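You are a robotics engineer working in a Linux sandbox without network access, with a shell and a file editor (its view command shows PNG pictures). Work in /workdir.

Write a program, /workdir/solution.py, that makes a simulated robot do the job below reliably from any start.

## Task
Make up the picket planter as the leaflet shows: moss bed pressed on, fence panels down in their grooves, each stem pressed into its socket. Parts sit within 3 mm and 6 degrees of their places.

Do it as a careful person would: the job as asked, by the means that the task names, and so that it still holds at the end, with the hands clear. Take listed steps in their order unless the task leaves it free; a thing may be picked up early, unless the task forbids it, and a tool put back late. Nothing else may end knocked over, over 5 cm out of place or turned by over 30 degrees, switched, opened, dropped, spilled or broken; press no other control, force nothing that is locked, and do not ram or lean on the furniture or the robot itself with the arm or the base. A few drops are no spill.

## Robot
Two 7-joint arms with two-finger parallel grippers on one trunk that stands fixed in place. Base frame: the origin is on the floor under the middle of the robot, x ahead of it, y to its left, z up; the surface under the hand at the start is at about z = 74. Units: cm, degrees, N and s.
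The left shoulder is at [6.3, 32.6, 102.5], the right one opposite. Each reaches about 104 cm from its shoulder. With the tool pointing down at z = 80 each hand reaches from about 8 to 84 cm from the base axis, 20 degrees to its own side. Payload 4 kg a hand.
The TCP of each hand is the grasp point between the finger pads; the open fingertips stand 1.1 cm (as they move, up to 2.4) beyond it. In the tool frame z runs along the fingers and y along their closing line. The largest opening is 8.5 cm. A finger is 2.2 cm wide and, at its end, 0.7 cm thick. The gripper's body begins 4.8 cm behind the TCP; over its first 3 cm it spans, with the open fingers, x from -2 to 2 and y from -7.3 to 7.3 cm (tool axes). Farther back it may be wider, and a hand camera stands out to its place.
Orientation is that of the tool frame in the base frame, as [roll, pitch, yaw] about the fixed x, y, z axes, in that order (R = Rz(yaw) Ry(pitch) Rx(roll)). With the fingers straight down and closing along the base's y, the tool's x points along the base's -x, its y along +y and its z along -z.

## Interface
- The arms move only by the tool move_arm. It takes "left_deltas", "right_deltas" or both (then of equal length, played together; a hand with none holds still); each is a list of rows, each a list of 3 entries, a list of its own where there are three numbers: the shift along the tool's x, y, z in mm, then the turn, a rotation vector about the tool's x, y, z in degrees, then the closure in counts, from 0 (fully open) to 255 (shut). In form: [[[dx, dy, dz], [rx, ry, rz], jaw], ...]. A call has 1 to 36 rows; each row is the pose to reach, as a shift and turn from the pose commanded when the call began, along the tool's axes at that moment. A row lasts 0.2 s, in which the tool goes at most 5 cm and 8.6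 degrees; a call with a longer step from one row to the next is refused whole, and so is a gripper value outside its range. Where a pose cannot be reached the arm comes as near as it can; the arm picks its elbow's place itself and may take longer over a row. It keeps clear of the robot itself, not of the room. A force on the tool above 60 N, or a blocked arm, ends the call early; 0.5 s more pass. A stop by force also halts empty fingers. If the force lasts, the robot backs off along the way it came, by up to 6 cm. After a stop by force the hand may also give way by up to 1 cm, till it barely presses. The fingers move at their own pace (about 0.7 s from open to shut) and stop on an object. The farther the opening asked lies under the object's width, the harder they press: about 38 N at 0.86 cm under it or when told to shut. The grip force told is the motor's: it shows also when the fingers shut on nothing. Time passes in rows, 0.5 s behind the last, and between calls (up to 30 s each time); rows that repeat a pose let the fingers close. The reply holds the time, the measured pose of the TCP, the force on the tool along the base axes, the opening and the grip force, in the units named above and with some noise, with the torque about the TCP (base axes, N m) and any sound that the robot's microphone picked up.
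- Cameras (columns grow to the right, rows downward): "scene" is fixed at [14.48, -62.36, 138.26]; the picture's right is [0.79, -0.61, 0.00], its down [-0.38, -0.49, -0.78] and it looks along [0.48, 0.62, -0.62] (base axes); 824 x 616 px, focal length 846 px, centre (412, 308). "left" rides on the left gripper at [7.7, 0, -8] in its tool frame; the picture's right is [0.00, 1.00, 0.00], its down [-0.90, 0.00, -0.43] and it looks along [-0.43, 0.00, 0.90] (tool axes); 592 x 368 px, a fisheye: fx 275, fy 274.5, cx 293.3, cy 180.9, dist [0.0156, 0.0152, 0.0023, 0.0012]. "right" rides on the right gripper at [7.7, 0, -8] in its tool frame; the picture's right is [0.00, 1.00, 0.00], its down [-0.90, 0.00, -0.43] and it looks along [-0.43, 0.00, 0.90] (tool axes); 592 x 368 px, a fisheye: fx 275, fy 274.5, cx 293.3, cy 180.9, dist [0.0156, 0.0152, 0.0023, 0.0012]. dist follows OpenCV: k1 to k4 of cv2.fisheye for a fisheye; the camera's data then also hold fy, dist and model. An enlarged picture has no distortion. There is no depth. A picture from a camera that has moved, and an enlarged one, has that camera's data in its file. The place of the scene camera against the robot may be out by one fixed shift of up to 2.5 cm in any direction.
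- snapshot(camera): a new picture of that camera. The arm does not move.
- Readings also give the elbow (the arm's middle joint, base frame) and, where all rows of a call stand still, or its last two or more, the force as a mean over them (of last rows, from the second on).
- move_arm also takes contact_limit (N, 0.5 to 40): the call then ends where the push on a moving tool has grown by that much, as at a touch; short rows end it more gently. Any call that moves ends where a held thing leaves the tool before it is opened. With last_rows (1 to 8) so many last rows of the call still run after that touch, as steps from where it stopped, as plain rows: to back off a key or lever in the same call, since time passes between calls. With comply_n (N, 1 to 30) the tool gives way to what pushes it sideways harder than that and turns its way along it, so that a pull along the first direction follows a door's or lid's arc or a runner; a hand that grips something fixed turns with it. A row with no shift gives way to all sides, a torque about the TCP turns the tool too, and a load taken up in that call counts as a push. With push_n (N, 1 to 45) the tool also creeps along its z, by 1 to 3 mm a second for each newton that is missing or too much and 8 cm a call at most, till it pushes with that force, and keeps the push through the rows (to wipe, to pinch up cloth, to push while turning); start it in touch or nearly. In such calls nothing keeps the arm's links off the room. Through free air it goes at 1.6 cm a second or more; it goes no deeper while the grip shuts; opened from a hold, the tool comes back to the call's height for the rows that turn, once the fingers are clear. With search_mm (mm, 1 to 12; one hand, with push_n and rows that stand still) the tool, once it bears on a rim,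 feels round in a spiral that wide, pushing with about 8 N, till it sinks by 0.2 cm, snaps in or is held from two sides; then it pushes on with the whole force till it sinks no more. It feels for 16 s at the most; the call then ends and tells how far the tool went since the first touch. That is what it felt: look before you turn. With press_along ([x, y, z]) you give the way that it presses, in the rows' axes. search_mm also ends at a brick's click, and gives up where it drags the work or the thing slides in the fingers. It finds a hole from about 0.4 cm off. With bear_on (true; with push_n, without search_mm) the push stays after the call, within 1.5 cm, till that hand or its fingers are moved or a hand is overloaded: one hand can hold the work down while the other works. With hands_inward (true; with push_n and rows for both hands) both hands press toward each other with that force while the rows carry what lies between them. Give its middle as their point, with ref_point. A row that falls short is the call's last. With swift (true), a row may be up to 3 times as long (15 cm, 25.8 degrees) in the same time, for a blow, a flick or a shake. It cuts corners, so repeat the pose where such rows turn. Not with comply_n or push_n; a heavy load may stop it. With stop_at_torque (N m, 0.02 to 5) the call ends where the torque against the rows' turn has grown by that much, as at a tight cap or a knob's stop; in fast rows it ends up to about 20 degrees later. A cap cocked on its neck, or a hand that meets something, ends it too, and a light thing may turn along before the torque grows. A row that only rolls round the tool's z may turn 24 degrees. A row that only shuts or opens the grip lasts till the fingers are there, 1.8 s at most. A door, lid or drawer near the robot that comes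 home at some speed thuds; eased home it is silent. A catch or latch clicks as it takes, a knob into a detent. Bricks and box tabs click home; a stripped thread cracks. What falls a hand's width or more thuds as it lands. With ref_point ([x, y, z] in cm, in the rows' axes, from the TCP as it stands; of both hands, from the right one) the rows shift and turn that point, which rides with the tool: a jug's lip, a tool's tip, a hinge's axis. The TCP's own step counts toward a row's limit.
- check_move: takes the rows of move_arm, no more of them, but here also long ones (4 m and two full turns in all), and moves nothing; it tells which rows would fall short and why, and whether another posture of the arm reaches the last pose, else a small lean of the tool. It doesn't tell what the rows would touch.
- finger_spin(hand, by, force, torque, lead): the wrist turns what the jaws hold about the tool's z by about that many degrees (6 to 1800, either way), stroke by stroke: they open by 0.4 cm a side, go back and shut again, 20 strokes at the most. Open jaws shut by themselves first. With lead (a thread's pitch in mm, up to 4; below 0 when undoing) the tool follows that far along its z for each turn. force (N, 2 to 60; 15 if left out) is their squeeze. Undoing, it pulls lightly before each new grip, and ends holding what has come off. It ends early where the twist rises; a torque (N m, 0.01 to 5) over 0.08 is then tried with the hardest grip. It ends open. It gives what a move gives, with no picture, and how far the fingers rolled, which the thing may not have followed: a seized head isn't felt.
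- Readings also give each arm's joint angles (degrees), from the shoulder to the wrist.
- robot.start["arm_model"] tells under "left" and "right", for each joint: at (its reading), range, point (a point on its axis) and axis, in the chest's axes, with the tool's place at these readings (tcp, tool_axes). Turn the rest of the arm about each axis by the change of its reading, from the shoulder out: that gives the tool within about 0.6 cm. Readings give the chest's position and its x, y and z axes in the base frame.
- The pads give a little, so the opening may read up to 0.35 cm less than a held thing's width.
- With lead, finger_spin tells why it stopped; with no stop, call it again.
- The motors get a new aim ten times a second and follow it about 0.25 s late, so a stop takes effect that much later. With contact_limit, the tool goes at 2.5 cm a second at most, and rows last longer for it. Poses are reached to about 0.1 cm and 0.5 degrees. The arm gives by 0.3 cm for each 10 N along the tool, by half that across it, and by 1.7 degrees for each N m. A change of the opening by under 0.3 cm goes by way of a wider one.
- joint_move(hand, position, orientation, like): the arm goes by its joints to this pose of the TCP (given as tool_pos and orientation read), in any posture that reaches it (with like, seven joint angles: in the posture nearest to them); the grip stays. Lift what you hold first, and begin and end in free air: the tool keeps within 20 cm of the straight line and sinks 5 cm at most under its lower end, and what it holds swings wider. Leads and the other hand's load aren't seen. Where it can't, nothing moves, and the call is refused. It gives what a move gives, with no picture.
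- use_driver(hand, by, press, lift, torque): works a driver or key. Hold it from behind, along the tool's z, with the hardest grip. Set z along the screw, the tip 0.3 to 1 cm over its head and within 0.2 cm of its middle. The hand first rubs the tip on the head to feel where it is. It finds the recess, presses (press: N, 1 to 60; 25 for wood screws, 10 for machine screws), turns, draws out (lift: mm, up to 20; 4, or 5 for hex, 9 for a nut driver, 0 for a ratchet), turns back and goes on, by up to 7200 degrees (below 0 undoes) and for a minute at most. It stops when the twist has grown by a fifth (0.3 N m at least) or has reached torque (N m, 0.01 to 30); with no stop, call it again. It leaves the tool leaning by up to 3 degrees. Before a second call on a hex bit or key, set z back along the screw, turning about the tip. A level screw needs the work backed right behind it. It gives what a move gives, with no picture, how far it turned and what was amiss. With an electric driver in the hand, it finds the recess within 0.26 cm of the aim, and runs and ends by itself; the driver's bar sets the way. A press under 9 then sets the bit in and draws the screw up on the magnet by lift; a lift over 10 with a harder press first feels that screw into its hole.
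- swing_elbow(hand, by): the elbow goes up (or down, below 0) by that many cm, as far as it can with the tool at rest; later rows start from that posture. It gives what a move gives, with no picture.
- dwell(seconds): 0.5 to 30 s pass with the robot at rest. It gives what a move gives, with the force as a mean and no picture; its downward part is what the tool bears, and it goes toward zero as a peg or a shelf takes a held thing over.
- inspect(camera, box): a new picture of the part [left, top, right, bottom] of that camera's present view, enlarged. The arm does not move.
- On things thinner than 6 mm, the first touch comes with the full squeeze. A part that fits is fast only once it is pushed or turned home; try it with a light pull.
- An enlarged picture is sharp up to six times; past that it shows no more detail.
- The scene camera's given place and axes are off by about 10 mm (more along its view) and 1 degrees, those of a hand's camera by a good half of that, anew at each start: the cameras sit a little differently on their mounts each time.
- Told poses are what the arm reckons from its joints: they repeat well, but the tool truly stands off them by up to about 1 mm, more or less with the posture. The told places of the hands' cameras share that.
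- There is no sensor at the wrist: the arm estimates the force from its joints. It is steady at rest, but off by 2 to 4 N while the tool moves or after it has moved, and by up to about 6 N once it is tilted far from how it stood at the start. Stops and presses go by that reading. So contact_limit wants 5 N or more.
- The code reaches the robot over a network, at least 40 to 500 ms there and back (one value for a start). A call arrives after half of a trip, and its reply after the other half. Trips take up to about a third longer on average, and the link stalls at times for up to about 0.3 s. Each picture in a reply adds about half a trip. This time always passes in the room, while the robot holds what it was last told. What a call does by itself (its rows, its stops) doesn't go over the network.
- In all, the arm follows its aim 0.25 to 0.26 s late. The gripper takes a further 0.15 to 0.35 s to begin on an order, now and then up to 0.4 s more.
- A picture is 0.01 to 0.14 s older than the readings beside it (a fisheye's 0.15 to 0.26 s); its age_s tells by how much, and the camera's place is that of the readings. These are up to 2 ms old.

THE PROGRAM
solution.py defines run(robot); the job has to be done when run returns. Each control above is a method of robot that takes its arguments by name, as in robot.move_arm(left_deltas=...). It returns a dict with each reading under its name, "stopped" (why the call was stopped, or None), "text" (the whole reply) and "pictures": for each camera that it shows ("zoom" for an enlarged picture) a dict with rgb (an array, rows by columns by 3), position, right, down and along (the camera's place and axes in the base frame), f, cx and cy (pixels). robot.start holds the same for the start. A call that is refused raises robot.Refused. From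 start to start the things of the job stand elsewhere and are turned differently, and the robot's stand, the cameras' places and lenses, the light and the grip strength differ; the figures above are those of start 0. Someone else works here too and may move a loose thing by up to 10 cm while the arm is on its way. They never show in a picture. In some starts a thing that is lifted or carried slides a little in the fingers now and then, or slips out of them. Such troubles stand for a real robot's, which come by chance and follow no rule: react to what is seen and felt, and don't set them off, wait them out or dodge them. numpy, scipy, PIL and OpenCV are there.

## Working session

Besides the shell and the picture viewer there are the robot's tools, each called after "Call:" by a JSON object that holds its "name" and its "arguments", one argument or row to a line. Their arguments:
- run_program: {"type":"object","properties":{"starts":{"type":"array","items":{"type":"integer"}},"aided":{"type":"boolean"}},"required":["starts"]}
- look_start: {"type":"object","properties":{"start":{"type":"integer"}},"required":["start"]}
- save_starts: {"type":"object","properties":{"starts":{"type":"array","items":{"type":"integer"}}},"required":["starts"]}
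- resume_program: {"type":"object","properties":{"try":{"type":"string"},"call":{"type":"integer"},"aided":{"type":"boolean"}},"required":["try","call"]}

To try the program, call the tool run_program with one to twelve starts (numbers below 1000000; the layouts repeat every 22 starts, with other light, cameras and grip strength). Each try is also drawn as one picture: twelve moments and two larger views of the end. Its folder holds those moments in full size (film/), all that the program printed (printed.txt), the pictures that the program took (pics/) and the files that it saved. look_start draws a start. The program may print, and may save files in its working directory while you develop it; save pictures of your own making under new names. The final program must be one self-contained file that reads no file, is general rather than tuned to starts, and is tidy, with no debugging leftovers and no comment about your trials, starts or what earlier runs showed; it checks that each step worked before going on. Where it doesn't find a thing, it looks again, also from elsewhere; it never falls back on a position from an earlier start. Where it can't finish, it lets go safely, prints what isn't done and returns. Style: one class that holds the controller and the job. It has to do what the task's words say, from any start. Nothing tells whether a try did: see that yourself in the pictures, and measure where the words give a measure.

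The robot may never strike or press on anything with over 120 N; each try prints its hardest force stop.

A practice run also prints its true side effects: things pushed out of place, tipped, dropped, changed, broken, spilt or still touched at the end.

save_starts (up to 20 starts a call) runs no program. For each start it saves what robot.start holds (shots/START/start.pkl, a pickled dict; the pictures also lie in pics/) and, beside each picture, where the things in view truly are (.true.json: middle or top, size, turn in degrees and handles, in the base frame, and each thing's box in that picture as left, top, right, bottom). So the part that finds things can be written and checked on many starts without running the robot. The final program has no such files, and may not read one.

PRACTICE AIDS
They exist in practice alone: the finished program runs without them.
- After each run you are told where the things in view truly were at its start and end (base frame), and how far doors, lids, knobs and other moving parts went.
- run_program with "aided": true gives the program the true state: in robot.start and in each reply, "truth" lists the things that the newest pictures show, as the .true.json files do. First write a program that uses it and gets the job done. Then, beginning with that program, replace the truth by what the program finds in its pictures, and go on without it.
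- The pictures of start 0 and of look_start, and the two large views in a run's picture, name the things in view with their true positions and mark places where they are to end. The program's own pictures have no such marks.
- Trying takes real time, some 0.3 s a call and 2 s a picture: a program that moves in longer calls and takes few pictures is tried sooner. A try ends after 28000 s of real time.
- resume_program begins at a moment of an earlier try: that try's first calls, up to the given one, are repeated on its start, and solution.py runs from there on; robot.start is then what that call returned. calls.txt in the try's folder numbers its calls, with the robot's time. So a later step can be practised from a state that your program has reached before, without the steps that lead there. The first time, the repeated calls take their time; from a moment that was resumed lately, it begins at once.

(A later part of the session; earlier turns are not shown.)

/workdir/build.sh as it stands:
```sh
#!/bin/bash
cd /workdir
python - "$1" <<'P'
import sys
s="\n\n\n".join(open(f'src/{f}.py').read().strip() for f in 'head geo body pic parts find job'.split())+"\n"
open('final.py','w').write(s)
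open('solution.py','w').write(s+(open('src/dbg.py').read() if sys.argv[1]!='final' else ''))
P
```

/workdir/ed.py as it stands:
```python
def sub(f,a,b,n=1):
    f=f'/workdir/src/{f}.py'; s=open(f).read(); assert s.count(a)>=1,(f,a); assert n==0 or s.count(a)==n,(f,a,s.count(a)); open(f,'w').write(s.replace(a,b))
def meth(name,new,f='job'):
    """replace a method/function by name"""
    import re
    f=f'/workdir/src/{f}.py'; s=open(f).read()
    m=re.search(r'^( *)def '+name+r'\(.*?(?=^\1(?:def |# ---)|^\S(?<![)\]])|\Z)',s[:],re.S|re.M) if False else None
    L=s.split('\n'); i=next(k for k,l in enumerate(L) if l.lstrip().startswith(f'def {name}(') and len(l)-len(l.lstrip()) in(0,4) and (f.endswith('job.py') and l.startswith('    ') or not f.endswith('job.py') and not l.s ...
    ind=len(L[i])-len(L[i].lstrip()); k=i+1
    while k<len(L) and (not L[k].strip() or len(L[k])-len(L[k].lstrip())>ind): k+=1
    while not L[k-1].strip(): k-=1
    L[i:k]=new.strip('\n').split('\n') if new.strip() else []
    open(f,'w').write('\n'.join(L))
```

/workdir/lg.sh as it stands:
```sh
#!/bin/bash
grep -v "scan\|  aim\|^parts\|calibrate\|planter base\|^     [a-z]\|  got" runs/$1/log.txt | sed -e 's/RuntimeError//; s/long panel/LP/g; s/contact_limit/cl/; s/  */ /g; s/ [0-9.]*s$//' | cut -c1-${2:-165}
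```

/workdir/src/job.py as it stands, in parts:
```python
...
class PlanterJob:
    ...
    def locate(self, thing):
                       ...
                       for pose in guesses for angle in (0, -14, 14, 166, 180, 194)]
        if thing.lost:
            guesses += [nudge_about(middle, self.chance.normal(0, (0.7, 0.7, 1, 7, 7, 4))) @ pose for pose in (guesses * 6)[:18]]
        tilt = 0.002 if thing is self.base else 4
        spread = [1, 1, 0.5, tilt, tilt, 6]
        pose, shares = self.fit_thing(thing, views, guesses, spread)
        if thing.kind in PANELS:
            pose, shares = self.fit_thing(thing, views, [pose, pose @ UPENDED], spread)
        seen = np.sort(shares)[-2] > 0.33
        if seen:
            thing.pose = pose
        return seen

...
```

```bash
cd /workdir && grep -h "  fit \[[0-9]*, [0-9]*\] " runs/01[5-9]*/log.txt | grep "planter base" | sed -E 's/.*\] [lr] \[([^]]*)\].*/\1/' | awk '{m=$1<$2?$1:$2; print m}' | sort -n | head -12 | tr '\n' ' '; echo; grep -h "  fit \[[0-9]*, [0-9]*\] " runs/01[5-9]*/log.txt | grep -v "planter base\|panel" | sed -E 's/.*\] [lr] \[([^]]*)\].*/\1/' | awk '{m=$1<$2?$1:$2; print m}' | sort -n | head -30 | tr '\n' ' '; echo; ./lg.sh 019_start64 190 | grep -n "" | sed -n '/\[121, 122/,+22p' | head -40
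```

```text
0.47 0.48 0.49 0.5 0.51 0.52 0.53 0.53 0.54 0.54 0.54 0.55 
0.42 0.45 0.45 0.48 0.48 0.49 0.49 0.5 0.5 0.52 0.52 0.52 0.54 0.54 0.54 0.54 0.55 0.57 0.57 0.57 0.58 0.58 0.59 0.59 0.59 0.61 0.61 0.61 0.61 0.62 
77: fit [121, 122, 123] r [0.42 0.36 0.34] moved [0.12 3.05] LP [ 43.27 -17.21 82.01] yaw 79.0 tilt 39.1 true d=[ 0.13 -0.39 -2.31] yaw 90.0 tilt 0
78:== LP call 474 t=960.1 cpu 106
79: fit [126, 127, 128] r [0.41 0.38 0.33] moved [0.14 1.36] LP [ 43.34 -17.13 81.99] yaw 78.6 tilt 38.2 true d=[ 0.06 -0.47 -2.29] yaw 90.0 tilt 0
80: pick right merit 95.1 at [0. 0. 6.14] w 0.32 cost 0.0 z [-0.19 0.59 -0.79] x [0.16 0.81 0.56] call 482
81: fit [129] r [0.47] moved [0.25 2.03] LP [ 43.21 -17.26 81.99] yaw 80.6 tilt 38.2 true d=[ 0.19 -0.34 -2.29] yaw 90.0 tilt 0
82: shut 0.45 [0.7, -0.9, -0.6]
83:!! ('the LP was missed by the fingers') call 488 view 129
84: search [130, 139] 0 [-0.01] LP [ 43.21 -17.26 81.99] yaw 80.6 tilt 38.2 true d=[ 0.19 -0.34 -2.29] yaw 90.0 tilt 0
85: fit [140, 141, 142] r [0.64 0.55 0.6 ] moved [0.33 2.2 ] LP [ 43.47 -17.59 79.91] yaw 90.2 tilt 2.2 true d=[-0.07 -0.01 -0.21] yaw 90.0 tilt 0
86:== LP call 539 t=1081.0 cpu 120
87: fit [145, 146, 147] r [0.52 0.51 0.66] moved [0.31 3.67] LP [ 43.52 -17.61 79.71] yaw 90.3 tilt 5.8 true d=[-0.12 0.01 -0.01] yaw 90.0 tilt 0
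88: pick left merit 86.7 at [0. 0. 6.14] w 0.32 cost 0.0 z [ 0.1 -0.01 -0.99] x [-0.01 1. -0.01] call 548
89: fit [148] l [0.74] moved [0.16 0.81] LP [ 43.45 -17.75 79.71] yaw 89.5 tilt 5.8 true d=[-0.05 0.15 -0.01] yaw 90.0 tilt 0
90: shut 0.4 [0.1, -0.1, 1.4]
91: #553 move_arm stopped in row 4 (left hand): the force on the tool changed by as much as was asked; the commanded pose now lies on the row's line, as far along as the tool got ["stopped in r
92: #553 move l False {'step': 0.2, 'cl': 7} left [ 0.03 -0.03 6.98] 0.4 F [-0.5, 0.3, 0.8] w 0.4 
93:== LP call 555 t=1118.3 cpu 123
94: fit [149, 150, 151] l [0.77 0.68 0.75] moved [0.11 0.24] LP [47.69 26.64 76.86] yaw -90.9 tilt 89.8 true d=[ 0.11 0.16 -0.06] yaw -1.0 tilt 90
95: pick left merit 29.8 at [-5.64 -1.97 3. ] w 6.0 cost 40 z [-0. -0. -1.] x [-1. 0.02 0. ] call 564
96: fit [152] l [0.89] moved [0.07 0. ] LP [47.66 26.57 76.86] yaw -90.9 tilt 89.8 true d=[ 0.14 0.23 -0.06] yaw -1.0 tilt 90
97: #568 move l True {'step': 0.08, 'cl': 6} left [ 0.03 -0.03 0.03] 0.3 F [1.0, -0.1, 0.2] w 7.2 
98: shut 5.85 [0.9, -0.2, -0.6]
99: pick right merit 179.5 at [-0.63 0. 6.34] w 0.32 cost 7.5 z [-0.2 0.72 -0.67] x [ 0.96 0.01 -0.27] call 574
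```

```bash
cd /workdir && ./lg.sh 019_start48 190 | grep -B9 "missed by\|slipped" | head -70
```

```text
 off [-0.02 -0. 3.75] [-0.26 -0.06 -0.3 ] true d=[ 0.1 -0.1 -0.28] yaw 90.0 tilt 0
 #246 move r True {'step': 0.07, 'cl': 6} left [-0. -0.03 -0.1 ] 0.3 F [-1.6, -1.1, 4.1] w 0.33 
 pressed right [ 3.6 -7.6 1.6] z [ 0. -0.25 -0.97] 
== LP call 248 t=513.4 cpu 65
 fit [65, 66, 67] l [0.56 0.51 0.57] moved [0.33 0.86] LP [51.7 22.48 76.83] yaw -101.0 tilt 90.0 true d=[ 0.2 0.42 -0.03] yaw -11.0 tilt 90
 pick left merit 29.8 at [-5.64 1.97 3. ] w 6.0 cost 40 z [-0. 0. -1.] x [ 0.98 -0.19 -0. ] call 257
 fit [68] l [0.64] moved [0.47 0.14] LP [51.85 22.03 76.83] yaw -100.9 tilt 90.0 true d=[ 0.05 0.87 -0.03] yaw -11.0 tilt 90
 #261 move l True {'step': 0.08, 'cl': 6} left [-0.05 -0.03 -0.02] 0.2 F [-1.2, -1.0, 1.1] w 7.24 
 shut 0.0 [-1.1, 1.1, 4.3]
!! ('the LP was missed by the fingers') call 265 view 68
--
 #518 move l True {'step': 0.07, 'cl': 6} left [ 0.04 -0.05 -0.06] 0.2 F [-0.1, -1.0, 1.9] w 0.33 
 pressed left [-3.6 -7.6 1.6] z [-0. -0.26 -0.97] 
== LP call 520 t=1069.0 cpu 134
 fit [137, 138, 139] l [0.46 0.51 0.46] moved [0.19 0.13] LP [52.95 30.73 76.85] yaw -89.4 tilt 89.8 true d=[-0.05 0.87 -0.05] yaw 1.0 tilt 90
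 pick left merit 29.8 at [-5.64 1.97 3. ] w 6.0 cost 40 z [ 0. -0. -1.] x [1. 0.01 0. ] call 529
 fit [140] l [0.61] moved [0.05 0.09] LP [53.01 30.71 76.85] yaw -89.3 tilt 89.8 true d=[-0.11 0.89 -0.05] yaw 1.0 tilt 90
 #533 move l True {'step': 0.08, 'cl': 6} left [-0. 0.02 -0.07] 0.4 F [-0.6, -0.7, 0.3] w 7.19 
 shut 5.81 [-1.0, -0.7, 0.0]
 #536 move_arm stopped in row 7 (left hand): the held thing left the tool; the commanded pose is now the measured one ['stopped in row 7 (left hand): the held thing left the tool; the comman
!! ('the LP slipped out of the fingers') call 536 view 140
```

```bash
cd /workdir && python - <<'P'
from ed import *
sub('job','np.sort(shares)[-2] > 0.33','np.sort(shares)[-2] > 0.39')
P
./build.sh && python -c "import solution"
```

```text
(no output)
```

Call:
{"name": "run_program", "arguments": {
  "starts": [75,76,77,78,79,80,81,82],
  "aided": true
}}

```text
start 75: the program ran to its end; ended at 2214 s after 983 calls; force stops 1, the hardest at 60 N; side effects: none; picture: runs/020_start75/film.png
truly, at the start (base frame, cm): long fence panel middle [58.0, 30.5, 78.1], turned 0.0 degrees; long fence panel middle [58.0, 26.3, 78.1], turned 0.0 degrees; long fence panel middle [58.0, 22.1, 78.1], turned 0.0 degrees; long fence panel middle [58.0, 17.9, 78.1], turned 0.0 degrees; short fence panel middle [58.0, 13.7, 78.1], turned 0.0 degrees; short fence panel middle [58.0, 9.5, 78.1], turned 0.0 degrees; moss bed middle [73.2, -1.7, 76.9], turned -77.0 degrees; red tulip middle [63.0, -34.5, 81.7], turned -90.0 degrees; grass tuft middle [54.7, -30.3, 76.3], turned 109.0 degrees; yellow tulip middle [63.0, -41.0, 82.3], turned -90.0 degrees; yellow tulip middle [52.5, -47.5, 82.3], turned -90.0 degrees; grass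 tuft middle [71.2, -38.3, 76.3], turned -40.0 degrees; red tulip middle [52.5, -41.0, 81.7], turned -90.0 degrees; planter base middle [57.0, -10.0, 79.0], turned -90.0 degrees; planter kit board middle [61.0, -10.0, 75.4], turned -90.0 degrees
truly, at the end (base frame, cm): long fence panel middle [53.5, -17.6, 79.7], turned 90.0 degrees; long fence panel middle [53.5, -2.3, 79.7], turned 90.0 degrees; long fence panel middle [60.7, -17.6, 79.7], turned -90.0 degrees; long fence panel middle [60.7, -2.3, 79.7], turned 90.0 degrees; short fence panel middle [56.8, 1.2, 80.4], turned 0.0 degrees; short fence panel middle [57.1, -25.1, 79.7], turned 0.0 degrees; moss bed middle [57.1, -9.9, 78.5], turned -90.0 degrees; red tulip middle [57.1, -21.7, 85.1], turned -90.0 degrees; grass tuft middle [57.1, -2.9, 83.8], turned 0.0 degrees; yellow tulip middle [57.1, -12.3, 85.7], turned -90.0 degrees; yellow tulip middle [57.1, -7.6, 85.7], turned -92.0 degrees; grass tuft middle [57.1, -17.0, 83.8], turned -168.0 degrees; red tulip middle [57.0, -44.2, 76.2], turned -13.0 degrees
Setback: the short panel slipped out of the fingers.
Setback: the short panel slipped out of the fingers.
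Setback: the short panel slipped out of the fingers.
Setback: the short panel did not go home.
Setback: the short panel did not go home.
Setback: the grass tuft slipped out of the fingers.
Setback: the red tulip could not be made out in the hand.
Setback: the red tulip did not go home.
Setback: the red tulip did not go home.
Setback: the red tulip did not go home.
Setback: the red tulip did not go home.
Setback: the right hand has no free way.
Not done: 1 x red tulip

start 76: the program ran to its end; ended at 1069 s after 406 calls; force stops 0; side effects: none; picture: runs/020_start76/film.png
truly, at the start (base frame, cm): long fence panel middle [48.0, 45.5, 78.1], turned 0.0 degrees; long fence panel middle [48.0, 41.3, 78.1], turned 0.0 degrees; long fence panel middle [48.0, 37.1, 78.1], turned 0.0 degrees; long fence panel middle [48.0, 32.9, 78.1], turned 0.0 degrees; short fence panel middle [48.0, 28.7, 78.1], turned 0.0 degrees; short fence panel middle [48.0, 24.5, 78.1], turned 0.0 degrees; moss bed middle [59.7, 31.7, 76.9], turned 92.0 degrees; red tulip middle [53.0, -19.5, 81.7], turned -90.0 degrees; grass tuft middle [62.4, -31.9, 76.3], turned 150.0 degrees; yellow tulip middle [53.0, -26.0, 82.3], turned -90.0 degrees; yellow tulip middle [42.5, -32.5, 82.3], turned -90.0 degrees; grass tuft middle [37.1, 4.5, 76.3], turned 155.0 degrees; red tulip middle [42.5, -26.0, 81.7], turned -90.0 degrees; planter base middle [47.0, 5.0, 79.0], turned -90.0 degrees; planter kit board middle [51.0, 5.0, 75.4], turned -90.0 degrees; planter leaflet middle [86.0, 8.7, 87.3], turned -79.0 degrees
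truly, at the end (base frame, cm): long fence panel middle [43.4, 12.6, 79.7], turned -90.0 degrees; long fence panel middle [43.5, -2.6, 79.7], turned -90.0 degrees; long fence panel middle [50.6, 12.6, 79.7], turned -90.0 degrees; long fence panel middle [50.6, -2.6, 79.7], turned -90.0 degrees; short fence panel middle [47.1, 20.2, 79.7], turned 0.0 degrees; short fence panel middle [47.0, -10.2, 79.7], turned 0.0 degrees; moss bed middle [47.0, 5.0, 78.5], turned 90.0 degrees; red tulip middle [47.0, -6.8, 85.1], turned -90.0 degrees; grass tuft middle [47.0, 12.0, 83.8], turned 0.0 degrees; yellow tulip middle [47.0, 2.6, 85.7], turned -89.0 degrees; yellow tulip middle [47.0, 7.3, 85.7], turned -90.0 degrees; grass tuft middle [47.1, -2.0, 83.8], turned 180.0 degrees; red tulip middle [47.1, 16.7, 85.1], turned -89.0 degrees
The planter is made up.

start 77: the program ran to its end; ended at 1778 s after 742 calls; force stops 0; side effects: none; picture: runs/020_start77/film.png
truly, at the start (base frame, cm): long fence panel middle [48.0, 45.5, 78.1], turned 0.0 degrees; long fence panel middle [48.0, 41.3, 78.1], turned 0.0 degrees; long fence panel middle [48.0, 37.1, 78.1], turned 0.0 degrees; long fence panel middle [48.0, 32.9, 78.1], turned 0.0 degrees; short fence panel middle [48.0, 28.7, 78.1], turned 0.0 degrees; short fence panel middle [48.0, 24.5, 78.1], turned 0.0 degrees; moss bed middle [63.5, 14.1, 76.9], turned -84.0 degrees; red tulip middle [53.0, -19.5, 81.7], turned -90.0 degrees; grass tuft middle [68.1, -17.8, 75.7], turned -117.0 degrees; yellow tulip middle [53.0, -26.0, 82.3], turned -90.0 degrees; yellow tulip middle [42.5, -32.5, 82.3], turned -90.0 degrees; grass tuft middle [57.6, -30.5, 76.3], turned -159.0 degrees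; red tulip middle [42.5, -26.0, 81.7], turned -90.0 degrees; planter base middle [47.0, 5.0, 79.0], turned -90.0 degrees; planter kit board middle [51.0, 5.0, 75.4], turned -90.0 degrees
truly, at the end (base frame, cm): long fence panel middle [43.3, 12.6, 79.7], turned -90.0 degrees; long fence panel middle [43.4, -2.7, 79.7], turned -90.0 degrees; long fence panel middle [50.4, 12.7, 79.7], turned -90.0 degrees; long fence panel middle [50.5, -2.5, 79.7], turned -89.0 degrees; short fence panel middle [46.7, 20.2, 79.7], turned 0.0 degrees; short fence panel middle [46.9, -10.2, 79.7], turned 0.0 degrees; moss bed middle [46.9, 5.0, 78.5], turned -89.0 degrees; red tulip middle [53.0, -19.5, 81.7], turned -90.0 degrees; grass tuft middle [68.1, -17.7, 75.7], turned -66.0 degrees; yellow tulip middle [57.1, -36.4, 76.2], turned -91.0 degrees; yellow tulip middle [46.9, 2.7, 85.7], turned -89.0 degrees; grass tuft middle [57.5, -30.4, 76.3], turned -159.0 degrees; red tulip middle [42.5, -26.0, 81.7], turned -90.0 degrees
Setback: the short panel could not be made out in the hand.
Setback: the short panel is not where it was seen.
Setback: the yellow tulip did not go home.
Setback: the yellow tulip did not go home.
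Setback: the yellow tulip did not go home.
Setback: no yellow tulip can be taken.
Setback: no yellow tulip can be taken.
Setback: no yellow tulip can be taken.
Setback: no yellow tulip can be taken.
Setback: no yellow tulip can be taken.
Setback: no yellow tulip can be taken.
Not done: 1 x yellow tulip, 2 x grass tuft, 2 x red tulip

start 78: the program ran to its end; ended at 964 s after 399 calls; force stops 0; side effects: none; picture: runs/020_start78/film.png
truly, at the start (base frame, cm): long fence panel middle [58.0, 30.5, 78.1], turned 0.0 degrees; long fence panel middle [58.0, 26.3, 78.1], turned 0.0 degrees; long fence panel middle [58.0, 22.1, 78.1], turned 0.0 degrees; long fence panel middle [58.0, 17.9, 78.1], turned 0.0 degrees; short fence panel middle [58.0, 13.7, 78.1], turned 0.0 degrees; short fence panel middle [58.0, 9.5, 78.1], turned 0.0 degrees; moss bed middle [72.4, -12.7, 76.9], turned -108.0 degrees; red tulip middle [63.0, -34.5, 81.7], turned -90.0 degrees; grass tuft middle [50.2, -30.8, 76.3], turned -59.0 degrees; yellow tulip middle [63.0, -41.0, 82.3], turned -90.0 degrees; yellow tulip middle [52.5, -47.5, 82.3], turned -90.0 degrees; grass tuft middle [48.1, -18.5, 76.3], turned 146.0 degrees; red tulip middle [52.5, -41.0, 81.7], turned -90.0 degrees; planter base middle [57.0, -10.0, 79.0], turned -90.0 degrees; planter kit board middle [61.0, -10.0, 75.4], turned -90.0 degrees
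truly, at the end (base frame, cm): long fence panel middle [53.4, -17.6, 79.7], turned 90.0 degrees; long fence panel middle [53.4, -2.4, 79.7], turned 90.0 degrees; long fence panel middle [60.6, -17.6, 79.7], turned -90.0 degrees; long fence panel middle [60.6, -2.4, 79.7], turned 90.0 degrees; short fence panel middle [57.0, -25.1, 79.7], turned 0.0 degrees; short fence panel middle [56.9, 5.2, 79.7], turned 0.0 degrees; moss bed middle [57.0, -10.0, 78.5], turned -90.0 degrees; red tulip middle [57.1, -21.7, 85.1], turned -92.0 degrees; grass tuft middle [57.0, -2.9, 83.8], turned 2.0 degrees; yellow tulip middle [57.0, -12.3, 85.7], turned -90.0 degrees; yellow tulip middle [57.0, -7.6, 85.7], turned -90.0 degrees; grass tuft middle [57.0, -17.0, 83.8], turned -178.0 degrees; red tulip middle [57.0, 1.8, 85.1], turned -90.0 degrees
The planter is made up.

start 79: the program ran to its end; ended at 1521 s after 587 calls; force stops 0; side effects: none; picture: runs/020_start79/film.png
truly, at the start (base frame, cm): long fence panel middle [43.0, 30.5, 78.1], turned 0.0 degrees; long fence panel middle [43.0, 26.3, 78.1], turned 0.0 degrees; long fence panel middle [43.0, 22.1, 78.1], turned 0.0 degrees; long fence panel middle [43.0, 17.9, 78.1], turned 0.0 degrees; short fence panel middle [43.0, 13.7, 78.1], turned 0.0 degrees; short fence panel middle [43.0, 9.5, 78.1], turned 0.0 degrees; moss bed middle [31.1, -11.0, 76.9], turned -94.0 degrees; red tulip middle [48.0, -34.5, 81.7], turned -90.0 degrees; grass tuft middle [31.4, -39.0, 76.1], turned 50.0 degrees; yellow tulip middle [48.0, -41.0, 82.3], turned -90.0 degrees; yellow tulip middle [37.5, -47.5, 82.3], turned -90.0 degrees; grass tuft middle [55.1, -14.7, 76.3], turned 93.0 degrees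; red tulip middle [37.5, -41.0, 81.7], turned -90.0 degrees; planter leaflet middle [75.1, -1.7, 87.3], turned -94.0 degrees; planter base middle [42.0, -10.0, 79.0], turned -90.0 degrees; planter kit board middle [46.0, -10.0, 75.4], turned -90.0 degrees
truly, at the end (base frame, cm): long fence panel middle [38.4, -2.4, 79.7], turned 90.0 degrees; long fence panel middle [38.4, -17.6, 79.7], turned 90.0 degrees; long fence panel middle [45.6, -2.4, 79.7], turned 90.0 degrees; long fence panel middle [45.6, -17.6, 79.7], turned 90.0 degrees; short fence panel middle [42.0, 5.2, 79.7], turned 0.0 degrees; short fence panel middle [42.0, -25.1, 79.7], turned 0.0 degrees; moss bed middle [42.0, -10.0, 78.5], turned -90.0 degrees; red tulip middle [42.0, -21.8, 85.1], turned -89.0 degrees; grass tuft middle [42.0, -2.9, 83.8], turned -36.0 degrees; yellow tulip middle [42.0, -12.4, 85.7], turned -91.0 degrees; yellow tulip middle [42.0, -7.6, 85.7], turned -95.0 degrees; grass tuft middle [42.0, -17.0, 83.8], turned 171.0 degrees; red tulip middle [42.0, 1.8, 85.1], turned -90.0 degrees
Setback: the yellow tulip is not where it was seen.
Setback: the grass tuft has turned in the fingers.
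Setback: the grass tuft could not be made out in the hand.
Setback: the grass tuft has turned in the fingers.
Setback: the planter base could not be made out.
The planter is made up.

start 80: the program ran to its end; ended at 1347 s after 605 calls; force stops 0; side effects: none; picture: runs/020_start80/film.png
truly, at the start (base frame, cm): long fence panel middle [63.0, 35.5, 78.1], turned 0.0 degrees; long fence panel middle [63.0, 31.3, 78.1], turned 0.0 degrees; long fence panel middle [63.0, 27.1, 78.1], turned 0.0 degrees; long fence panel middle [63.0, 22.9, 78.1], turned 0.0 degrees; short fence panel middle [63.0, 18.7, 78.1], turned 0.0 degrees; short fence panel middle [63.0, 14.5, 78.1], turned 0.0 degrees; moss bed middle [73.5, -5.0, 76.9], turned -90.0 degrees; red tulip middle [68.0, -29.5, 81.7], turned -90.0 degrees; grass tuft middle [87.1, -18.8, 75.1], turned 119.0 degrees; yellow tulip middle [68.0, -36.0, 82.3], turned -90.0 degrees; yellow tulip middle [57.5, -42.5, 82.3], turned -90.0 degrees; grass tuft middle [53.1, -6.1, 76.3], turned -157.0 degrees; red tulip middle [57.5, -36.0, 81.7], turned -90.0 degrees; planter base middle [62.0, -5.0, 79.0], turned -90.0 degrees; planter kit board middle [66.0, -5.0, 75.4], turned -90.0 degrees
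truly, at the end (base frame, cm): long fence panel middle [58.4, -12.6, 79.7], turned -90.0 degrees; long fence panel middle [58.4, 2.6, 79.7], turned 90.0 degrees; long fence panel middle [65.6, -12.6, 79.7], turned -90.0 degrees; long fence panel middle [65.6, 2.6, 79.7], turned -90.0 degrees; short fence panel middle [61.9, -20.2, 79.7], turned 0.0 degrees; short fence panel middle [62.0, 10.3, 79.7], turned 0.0 degrees; moss bed middle [62.0, -5.0, 78.5], turned -90.0 degrees; red tulip middle [61.9, -16.7, 85.1], turned -73.0 degrees; grass tuft middle [62.0, 2.1, 83.8], turned -74.0 degrees; yellow tulip middle [62.0, -7.3, 85.7], turned -102.0 degrees; yellow tulip middle [62.0, -2.6, 85.7], turned -89.0 degrees; grass tuft middle [62.0, -12.0, 83.8], turned 179.0 degrees; red tulip middle [62.0, 6.8, 85.1], turned -91.0 degrees
Setback: the moss bed slipped out of the fingers.
Setback: the long panel slipped out of the fingers.
Setback: the short panel is not where it was seen.
The planter is made up.

start 81: the program ran to its end; ended at 1072 s after 403 calls; force stops 0; side effects: none; picture: runs/020_start81/film.png
truly, at the start (base frame, cm): long fence panel middle [48.0, 30.5, 78.1], turned 0.0 degrees; long fence panel middle [48.0, 26.3, 78.1], turned 0.0 degrees; long fence panel middle [48.0, 22.1, 78.1], turned 0.0 degrees; long fence panel middle [48.0, 17.9, 78.1], turned 0.0 degrees; short fence panel middle [48.0, 13.7, 78.1], turned 0.0 degrees; short fence panel middle [48.0, 9.5, 78.1], turned 0.0 degrees; moss bed middle [61.8, 2.6, 76.9], turned -92.0 degrees; red tulip middle [53.0, -34.5, 81.7], turned -90.0 degrees; grass tuft middle [62.3, -28.3, 76.3], turned -99.0 degrees; yellow tulip middle [53.0, -41.0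, 82.3], turned -90.0 degrees; yellow tulip middle [42.5, -47.5, 82.3], turned -90.0 degrees; grass tuft middle [35.6, -40.0, 76.0], turned 111.0 degrees; red tulip middle [42.5, -41.0, 81.7], turned -90.0 degrees; planter base middle [47.0, -10.0, 79.0], turned -90.0 degrees; planter kit board middle [51.0, -10.0, 75.4], turned -90.0 degrees
truly, at the end (base frame, cm): long fence panel middle [43.4, -2.4, 79.7], turned 90.0 degrees; long fence panel middle [43.4, -17.6, 79.7], turned -90.0 degrees; long fence panel middle [50.7, -2.4, 79.7], turned 90.0 degrees; long fence panel middle [50.7, -17.6, 79.7], turned 90.0 degrees; short fence panel middle [47.1, -25.2, 79.7], turned 0.0 degrees; short fence panel middle [47.0, 5.2, 79.7], turned 0.0 degrees; moss bed middle [47.0, -10.0, 78.5], turned -90.0 degrees; red tulip middle [47.1, -21.7, 85.1], turned -89.0 degrees; grass tuft middle [47.1, -17.1, 83.8], turned -179.0 degrees; yellow tulip middle [47.0, -12.3, 85.7], turned -90.0 degrees; yellow tulip middle [47.0, -7.6, 85.7], turned -89.0 degrees; grass tuft middle [47.0, -2.9, 83.8], turned 2.0 degrees; red tulip middle [47.0, 1.8, 85.1], turned -91.0 degrees
The planter is made up.

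start 82: the program ran to its end; ended at 1299 s after 503 calls; force stops 0; side effects: none; picture: runs/020_start82/film.png
truly, at the start (base frame, cm): long fence panel middle [43.0, 25.5, 78.1], turned 0.0 degrees; long fence panel middle [43.0, 21.3, 78.1], turned 0.0 degrees; long fence panel middle [43.0, 17.1, 78.1], turned 0.0 degrees; long fence panel middle [43.0, 12.9, 78.1], turned 0.0 degrees; short fence panel middle [43.0, 8.7, 78.1], turned 0.0 degrees; short fence panel middle [43.0, 4.5, 78.1], turned 0.0 degrees; moss bed middle [32.5, -3.5, 76.9], turned 89.0 degrees; red tulip middle [48.0, -39.5, 81.7], turned -90.0 degrees; grass tuft middle [56.3, -49.6, 76.3], turned -11.0 degrees; yellow tulip middle [48.0, -46.0, 82.3], turned -90.0 degrees; yellow tulip middle [37.5, -52.5, 82.3], turned -90.0 degrees; grass tuft middle [29.5, -53.2, 75.9], turned -63.0 degrees; red tulip middle [37.5, -46.0, 81.7], turned -90.0 degrees; planter base middle [42.0, -15.0, 79.0], turned -90.0 degrees; planter kit board middle [46.0, -15.0, 75.4], turned -90.0 degrees; planter leaflet middle [76.0, -3.1, 87.3], turned -83.0 degrees
truly, at the end (base frame, cm): long fence panel middle [38.4, -7.4, 79.7], turned 90.0 degrees; long fence panel middle [38.4, -22.6, 79.7], turned -90.0 degrees; long fence panel middle [45.6, -7.4, 79.7], turned -90.0 degrees; long fence panel middle [45.6, -22.6, 79.7], turned 90.0 degrees; short fence panel middle [42.1, -30.2, 79.7], turned 0.0 degrees; short fence panel middle [42.0, 0.2, 79.7], turned 0.0 degrees; moss bed middle [42.0, -15.0, 78.5], turned 90.0 degrees; red tulip middle [42.0, -3.2, 85.1], turned -70.0 degrees; grass tuft middle [42.0, -7.9, 83.8], turned 6.0 degrees; yellow tulip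 middle [42.0, -17.3, 85.7], turned -90.0 degrees; yellow tulip middle [42.0, -12.6, 85.7], turned -90.0 degrees; grass tuft middle [42.0, -22.0, 83.8], turned -171.0 degrees; red tulip middle [42.0, -26.7, 85.1], turned -90.0 degrees
Setback: it found no way there; nothing moved.
Setback: the grass tuft slipped out of the fingers.
The planter is made up.
```

```bash
cd /workdir; ./lg.sh 020_start75 175 | sed -n '/== short/,$p' | head -120
```

```text
== short panel call 180 t=423.2 cpu 33
 pick left merit 68.1 at [0. 0. 6.14] w 0.32 cost 0.0 z [ 0. -0. -1.] x [1. 0. 0.] call 183
 fit [42] l [1.] moved [0.13 0.2 ] short panel [58.03 9.5 78.2 ] yaw 0.2 tilt 0.0 true d=[-0.03 -0. -0.1 ] yaw 0.0 tilt 0
 shut 0.32 [-1.3, 0.9, -0.7]
!! ('the short panel slipped out of the fingers') call 188 view 42
 #189 move_arm stopped in row 1 (left hand): the held thing left the tool; the commanded pose is now the measured one ['stopped in row 1 (left hand): the held thing left the t
 #189 move l False {} left [-8.12 22.49 25. ] 0.5 F [-0.5, 1.6, 2.1] w 0.0 ([9.3, 49.5, -29.7, 74.0, 25.5, 63.0, -42.2], (array([[-27.87, 21.51, -44.6 , 75.59, 14.92, 88.78, -
 search [43, 52] 1 [0.22] short panel [58.18 9.54 78.88] yaw 0.2 tilt 4.5 true d=[-0.18 -0.14 -0.78] yaw 0.0 tilt 2
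 fit [53, 54, 55] l [0.72 0.77 0.78] moved [0.62 4.87] short panel [58.11 9.59 78.36] yaw 0.5 tilt 2.2 true d=[-0.11 -0.19 -0.26] yaw 0.0 tilt 2
 fit [53, 54, 55] l [0.72 0.77 0.78] moved [0.62 4.87] short panel [58.11 9.59 78.36] yaw 0.5 tilt 2.2 true d=[-0.11 -0.19 -0.26] yaw 0.0 tilt 2
== short panel call 241 t=538.3 cpu 42
 fit [58, 59, 60] l [0.62 0.28 0.76] moved [0.13 1.12] short panel [58.13 9.52 78.39] yaw 0.3 tilt 1.4 true d=[-0.13 -0.12 -0.29] yaw 0.0 tilt 2
 fit [58, 59, 60] l [0.62 0.26 0.75] moved [0.15 1.37] short panel [58.13 9.52 78.42] yaw 0.3 tilt 1.3 true d=[-0.13 -0.12 -0.32] yaw 0.0 tilt 2
 pick left merit 65.9 at [0. 0. 6.14] w 0.32 cost 0.0 z [-0.01 0.02 -1. ] x [ 1. 0.01 -0.01] call 250
 fit [61] l [0.97] moved [0.12 0.36] short panel [58.18 9.41 78.42] yaw 0.7 tilt 1.3 true d=[-0.18 -0.01 -0.32] yaw 0.0 tilt 2
 shut 0.32 [-0.9, 1.7, -0.2]
 #255 move_arm stopped in row 7 (left hand): the held thing left the tool; the commanded pose is now the measured one ['stopped in row 7 (left hand): the held thing left the t
!! ('the short panel slipped out of the fingers') call 255 view 61
 search [62, 71] 1 [0.16] short panel [58.14 9.37 79.02] yaw -0.8 tilt 6.8 true d=[-0.14 0.03 -0.92] yaw 0.0 tilt 4
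 fit [72, 73, 74] l [0.68 0.86 0.84] moved [0.94 6.02] short panel [58.06 9.36 78.18] yaw 0.1 tilt 3.9 true d=[-0.06 0.04 -0.08] yaw 0.0 tilt 4
 fit [72, 73, 74] l [0.69 0.86 0.84] moved [0.94 6.02] short panel [58.06 9.36 78.18] yaw 0.1 tilt 3.9 true d=[-0.06 0.04 -0.08] yaw 0.0 tilt 4
== short panel call 307 t=655.0 cpu 53
 fit [77, 78, 79] l [0.84 0.86 0.84] moved [0.34 0.63] short panel [58.12 9.48 78.5 ] yaw 0.7 tilt 3.8 true d=[-0.12 -0.08 -0.4 ] yaw 0.0 tilt 4
 fit [77, 78, 79] l [0.84 0.86 0.83] moved [0.34 0.63] short panel [58.12 9.48 78.5 ] yaw 0.7 tilt 3.8 true d=[-0.12 -0.08 -0.4 ] yaw 0.0 tilt 4
 pick right merit 83.0 at [0. 0. 6.14] w 0.32 cost 0.0 z [-0. 0.07 -1. ] x [ 1. 0.01 -0. ] call 317
 fit [80] r [0.98] moved [0.17 0.42] short panel [58.12 9.32 78.5 ] yaw 0.2 tilt 3.8 true d=[-0.12 0.08 -0.4 ] yaw 0.0 tilt 4
 shut 0.32 [-0.3, 0.1, 0.6]
 #322 move_arm stopped in row 7 (right hand): the held thing left the tool; the commanded pose is now the measured one ['stopped in row 7 (right hand): the held thing left the
!! ('the short panel slipped out of the fingers') call 322 view 80
 search [81, 90] 1 [0.43] short panel [57.89 8.8 77.02] yaw -60.0 tilt 75.6 true d=[ 0.21 -0.7 -0.12] yaw 29.0 tilt 88
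 fit [91, 92, 93] l [0.67 0.6 0.69] moved [ 1.03 12.59] short panel [58.27 8.04 77.09] yaw -60.7 tilt 87.8 true d=[-0.17 0.06 -0.19] yaw 29.0 tilt 88
 fit [91, 92, 93] l [0.67 0.6 0.68] moved [ 1.03 12.61] short panel [58.27 8.04 77.09] yaw -60.7 tilt 87.8 true d=[-0.17 0.06 -0.19] yaw 29.0 tilt 88
== short panel call 374 t=781.3 cpu 66
 fit [96, 97, 98] l [0.3 0.8 0.73] moved [0.07 0.59] short panel [58.32 8.08 77.13] yaw -60.7 tilt 87.8 true d=[-0.22 0.02 -0.23] yaw 29.0 tilt 88
 fit [96, 97, 98] l [0.3 0.79 0.73] moved [0.07 0.59] short panel [58.32 8.08 77.13] yaw -60.7 tilt 87.8 true d=[-0.22 0.02 -0.23] yaw 29.0 tilt 88
 pick left merit 78.5 at [-0.16 0. 6.34] w 0.32 cost 15.8 z [ 0.26 -0. -0.97] x [0.97 0. 0.26] call 383
 fit [99] l [1.] moved [0.25 0.25] short panel [58.04 13.69 78.2 ] yaw 0.2 tilt 0.0 true d=[-0.04 0.01 -0.1 ] yaw 0.0 tilt 0
 shut 0.32 [-2.1, 1.0, -0.9]
 meas [100, 101] [0.84 0.93 0.69 0.57 0.4 0.47] grip [ 0.08 -0.04 -0.03 -0.01 -0.04 -0.05] base [ 0.14 -0.01 -0.13] w [0.07 0.04 0.04]
 off [-0.04 0.03 7.05] [-0.02 0.04 -0.32] true d=[-0.09 -0.06 -0.2 ] yaw 0.0 tilt 0
 #395 move l True {'step': 0.15, 'cl': 6} left [0. 0.01 0.03] 0.3 F [-2.2, 0.9, -0.7] w 0.32 
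 meas [102, 103] [0.83 0.78 0.81 0.93 0.64 0.97] grip [ 0.05 0.02 -0.16 -0. 0.27 0.1 ] base [ 0.01 -0.01 -0.25] w [0.08 0.08 0.16]
 off [ 0.02 -0.02 4.09] [ 0.01 -0.23 -0.36] true d=[-0.15 0.01 -0.29] yaw 0.0 tilt 0
 #399 move_arm stopped in row 11 (left hand): the force on the tool changed by as much as was asked; the commanded pose now lies on the row's line, as far along as the tool go
 #399 move l False {'step': 0.07, 'cl': 6} left [ 0.02 0.02 -0.37] 0.4 F [-1.3, 1.3, 1.3] w 0.32 
 pressed left [ 0. 15.2 1.6] z [ 0.25 0. -0.97] 
 #401 move l True {'step': 0.07, 'cl': 10} left [-0.03 -0.01 -0.33] 0.3 F [-3.0, 1.8, 5.6] w 0.32 
 pressed left [ 0. 15.2 1.6] z [ 0.26 -0. -0.97] 
 meas [104, 105] [0.8 0.93 0.8 0.92 0.6 0.98] grip [-0.02 0. 0.08 -0. -0.15 0.05] base [-0. -0.02 -0.05] w [0.07 0.06 0.12]
 off [-0. 0.04 7.12] [-0.08 -0.08 0.09] true d=[-0.13 -0.04 -0.28] yaw 0.0 tilt 0
 #411 move l True {'step': 0.15, 'cl': 6} left [-0.03 -0.03 -0.01] 0.1 F [-1.7, 0.8, -1.0] w 0.32 
 meas [106, 107] [0.87 0.84 0.83 0.95 0.62 0.98] grip [-0.04 -0.02 -0.04 -0. 0.04 0. ] base [-0.01 0.01 0.01] w [0.06 0.07 0.13]
 off [0. 0.04 3.72] [-0.08 -0.11 0.09] true d=[-0.12 -0.04 -0.29] yaw 1.0 tilt 0
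 #415 move_arm stopped in row 11 (left hand): the force on the tool changed by as much as was asked; the commanded pose now lies on the row's line, as far along as the tool go
 #415 move l False {'step': 0.07, 'cl': 6} left [ 0. -0.03 -0.31] 0.2 F [-2.5, 1.2, -0.8] w 0.32 
 pressed left [-0. 15.2 1.6] z [ 0.26 -0. -0.97] 
 #417 move l True {'step': 0.07, 'cl': 10} left [-0.02 -0.02 -0.31] 0.2 F [-3.4, 3.5, 4.2] w 0.32 
 pressed left [-0. 15.2 1.6] z [ 0.26 0. -0.97] 
!! ('the short panel did not go home') call 420 view 107
== short panel call 426 t=901.2 cpu 74
 meas [108, 109] [0.75 0.89 0.76 0.93 0.84 0.88] grip [-0.15 0.05 0.46 -0.01 4.53 -0.36] base [ 0.02 -0.03 0.02] w [-0.02 -0.04 0.03]
 off [ 0.44 -0.12 6.5 ] [-0.45 -4.54 0.11] true d=[-0.04 0.02 -0.29] yaw 0.0 tilt 4
 meas [110, 111] [0.8 0.87 0.86 0.84 0.83 0.88] grip [-0.02 0.01 0. -0.03 -0.17 -0.34] base [ 0.01 0.02 -0.03] w [-0.01 -0.02 0.02]
 off [-0.02 -0.01 6.93] [0.23 0.03 0.41] true d=[-0.03 0.03 -0.29] yaw 0.0 tilt 0
 #437 move l True {'step': 0.15, 'cl': 6} left [-0.01 0.02 0.02] 0.2 F [-0.8, 0.1, -1.2] w 0.32 
 meas [112, 113] [0.71 0.82 0.81 0.76 0.87 0.88] grip [ 0.02 -0.01 -0.01 -0.01 -0.02 -0.08] base [-0.02 -0. -0.02] w [-0.03 -0.02 0.01]
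 off [ 0.02 -0.02 3.7 ] [-0.09 0.15 -0.09] true d=[-0.06 0.02 -0.35] yaw 0.0 tilt 0
 #441 move_arm stopped in row 11 (left hand): the force on the tool changed by as much as was asked; the commanded pose now lies on the row's line, as far along as the tool go
 #441 move l False {'step': 0.07, 'cl': 6} left [-0.02 0.04 -0.39] 0.2 F [-1.9, 1.5, 0.7] w 0.32 
 pressed left [ 0. 15.2 1.6] z [ 0.18 -0. -0.98] 
 #443 move l True {'step': 0.07, 'cl': 10} left [-0.03 0.03 -0.38] 0.2 F [-2.3, 0.4, 5.0] w 0.32 
 pressed left [ 0. 15.2 1.6] z [ 0.19 -0. -0.98] 
 meas [114, 115] [0.8 0.86 0.86 0.78 0.84 0.88] grip [-0.05 0.02 0.03 -0.04 -0.01 0.03] base [-0.01 -0.01 -0. ] w [-0.04 -0.03 0. ]
 off [ 0.02 -0.09 6.89] [-0.23 -0.55 -0.05] true d=[-0.01 0. -0.33] yaw 0.0 tilt 0
 #451 move l True {'step': 0.15, 'cl': 6} left [-0.01 -0. -0.03] 0.4 F [-1.8, 0.8, -1.2] w 0.32 
 meas [116, 117] [0.7 0.78 0.8 0.81 0.88 0.88] grip [ 0.04 -0.02 -0.05 -0.01 0.07 0.01] base [0.01 0.01 0.01] w [-0.03 -0.02 0.01]
 off [0.02 0.01 3.77] [0.07 0.08 0.32] true d=[-0.06 -0. -0.32] yaw 0.0 tilt 0
 #455 move_arm stopped in row 11 (left hand): the force on the tool changed by as much as was asked; the commanded pose now lies on the row's line, as far along as the tool go
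 #455 move l False {'step': 0.07, 'cl': 6} left [ 0.03 0.07 -0.36] 0.3 F [-2.7, 0.3, 0.7] w 0.32 
 pressed left [-0. 15.2 1.6] z [ 0.18 0. -0.98] 
 #457 move l True {'step': 0.07, 'cl': 10} left [ 0.01 0.01 -0.37] 0.2 F [-3.8, 1.2, 5.2] w 0.32 
 pressed left [-0. 15.2 1.6] z [ 0.19 0. -0.98] 
!! ('the short panel did not go home') call 460 view 117
== short panel call 466 t=987.3 cpu 77
 meas [118, 119] [0.93 0.87 0.84 0.72 0.73 0.96] grip [-0.01 -0.05 0.1 0.02 -0.08 0.62] base [-0.01 -0.02 -0.04] w [0.11 0.08 0.07]
 off [0.02 0.09 6.83] [ 0.1 0.16 -0.56] true d=[-0.05 -0.06 -0.24] yaw 0.0 tilt 0
 #473 move l True {'step': 0.15, 'cl': 6} left [ 0.02 -0.06 -0.06] 0.1 F [-2.3, 0.5, 0.3] w 0.32 
 meas [120, 121] [0.81 0.87 0.89 0.71 0.82 0.94] grip [-0.09 0.01 0.07 0.02 -0.11 -0.06] base [-0.08 0.04 -0.05] w [0.03 0.09 0.03]
 off [-0.03 0.02 3.72] [0.1 0.07 0. ] true d=[-0.02 -0.03 -0.18] yaw 0.0 tilt 0
 #477 move_arm stopped in row 12 (left hand): the force on the tool changed by as much as was asked; the commanded pose now lies on the row's line, as far along as the tool go
 #477 move l False {'step': 0.07, 'cl': 6} left [ 0.04 0.03 -0.27] 0.1 F [-2.0, 2.0, 0.0] w 0.32 
 pressed left [ 0. 15.2 1.6] z [ 0.19 0. -0.98] 
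== short panel call 479 t=1016.8 cpu 79
 fit [122, 123, 124] l [0.72 0.72 0.75] moved [0.2 0.11] short panel [58.23 8.12 76.96] yaw -60.7 tilt 87.7 true d=[-0.13 -0.02 -0.06] yaw 29.0 tilt 88
 fit [122, 123, 124] l [0.72 0.72 0.75] moved [0.2 0.11] short panel [58.23 8.12 76.96] yaw -60.7 tilt 87.7 true d=[-0.13 -0.02 -0.06] yaw 29.0 tilt 88
 pick left merit 14.6 at [-0. 1.69 0.89] w 6.3 cost 60 z [ 0.16 -0.34 -0.93] x [-0.46 0.8 -0.38] call 488
 fit [125] l [0.83] moved [0.14 0.08] short panel [58.37 8.08 76.96] yaw -60.6 tilt 87.7 true d=[-0.27 0.02 -0.06] yaw 29.0 tilt 88
 #492 move l True {'step': 0.08, 'cl': 6} left [0. 0.02 0.01] 0.4 F [-1.8, 0.6, -0.2] w 7.48 
 shut 6.32 [-0.7, -0.3, -1.2]
 pick right merit 188.0 at [0. 0. 6.14] w 0.32 cost 0.0 z [-0.28 0.79 -0.54] x [ 0.96 0.21 -0.19] call 498
 fit [126, 127] r [0.99 0.49] moved [0.37 1.94] short panel [ 49.02 -4.37 105.77] yaw -71.4 tilt 55.8 true d=[-0.22 0.27 -0.17] yaw 12.0 tilt 56
 shut 0.32 [1.0, -0.1, 1.5]
== short panel call 506 t=1084.0 cpu 86
 meas [128, 129] [1. 0.9 0.91 0.78 0.9 0.9 ] grip [-0.13 0.04 0.14 -0.07 0.1 -0.7 ] base [-0.08 0. -0.01] w [-0.13 -0.13 -0.03]
 off [-0.04 -0.09 6.86] [-0.13 -0.24 0.47] true d=[ 0.02 0.06 -0.21] yaw 0.0 tilt 0
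 #514 move r True {'step': 0.15, 'cl': 6} left [ 0.05 -0.02 0.03] 0.4 F [-0.7, -0.9, 0.8] w 0.32 
 meas [130, 131] [0.98 0.88 0.82 0.84 0.79 0.92] grip [ 0.01 0.07 -0.05 0.01 0.11 0.21] base [ 0.02 -0.04 0.01] w [-0.1 -0.17 0. ]
 off [-0.02 -0.04 3.7 ] [-0.32 -0.35 0.05] true d=[-0.02 0.04 -0.17] yaw -1.0 tilt 0
 #518 move r True {'step': 0.07, 'cl': 6} left [-0.08 -0.02 -0.06] 0.2 F [-0.8, -3.3, 2.8] w 0.32 
 pressed right [ 0. -15.2 1.6] z [-0.01 0.01 -1. ] 
== yellow tulip call 520 t=1114.8 cpu 88
 pick right merit 74.0 at [ 0. 0. 13.2] w 2.52 cost 0.0 z [ 0. -0. -1.] x [1. 0. 0.] call 523
 fit [132] r [0.8] moved [0.17 0.78] yellow tulip [ 62.97 -41.02 82.3 ] yaw -0.8 tilt 0.0 true d=[0.03 0.02 0. ] yaw -90.0 tilt 0
 shut 2.64 [1.0, 0.1, -0.2]
 meas [133, 134] [0.73 0.58 0.88 0.91 0.88 0.97] grip [ 0.2 -0.05 -0.15 -0.28 -0.68 -0.43] base [-0.08 -0.02 -0.01] w [-0.13 -0.1 0.04]
 off [ 0.02 -0.01 7.11] [-0.08 0.47 0.46] true d=[-0.08 -0.01 -0.17] yaw -89.0 tilt 1
 #539 move_arm None ['heard: snap']
 #539 move r True {'step': 0.07, 'cl': 13} left [-0.1 0.01 -0.65] 0.4 F [-1.4, 0.1, 11.4] w 2.64 
 pressed right [-0. -2.35 3.6 ] z [ 0.01 0.01 -1. ] heard: snap
== yellow tulip call 542 t=1168.6 cpu 91
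```

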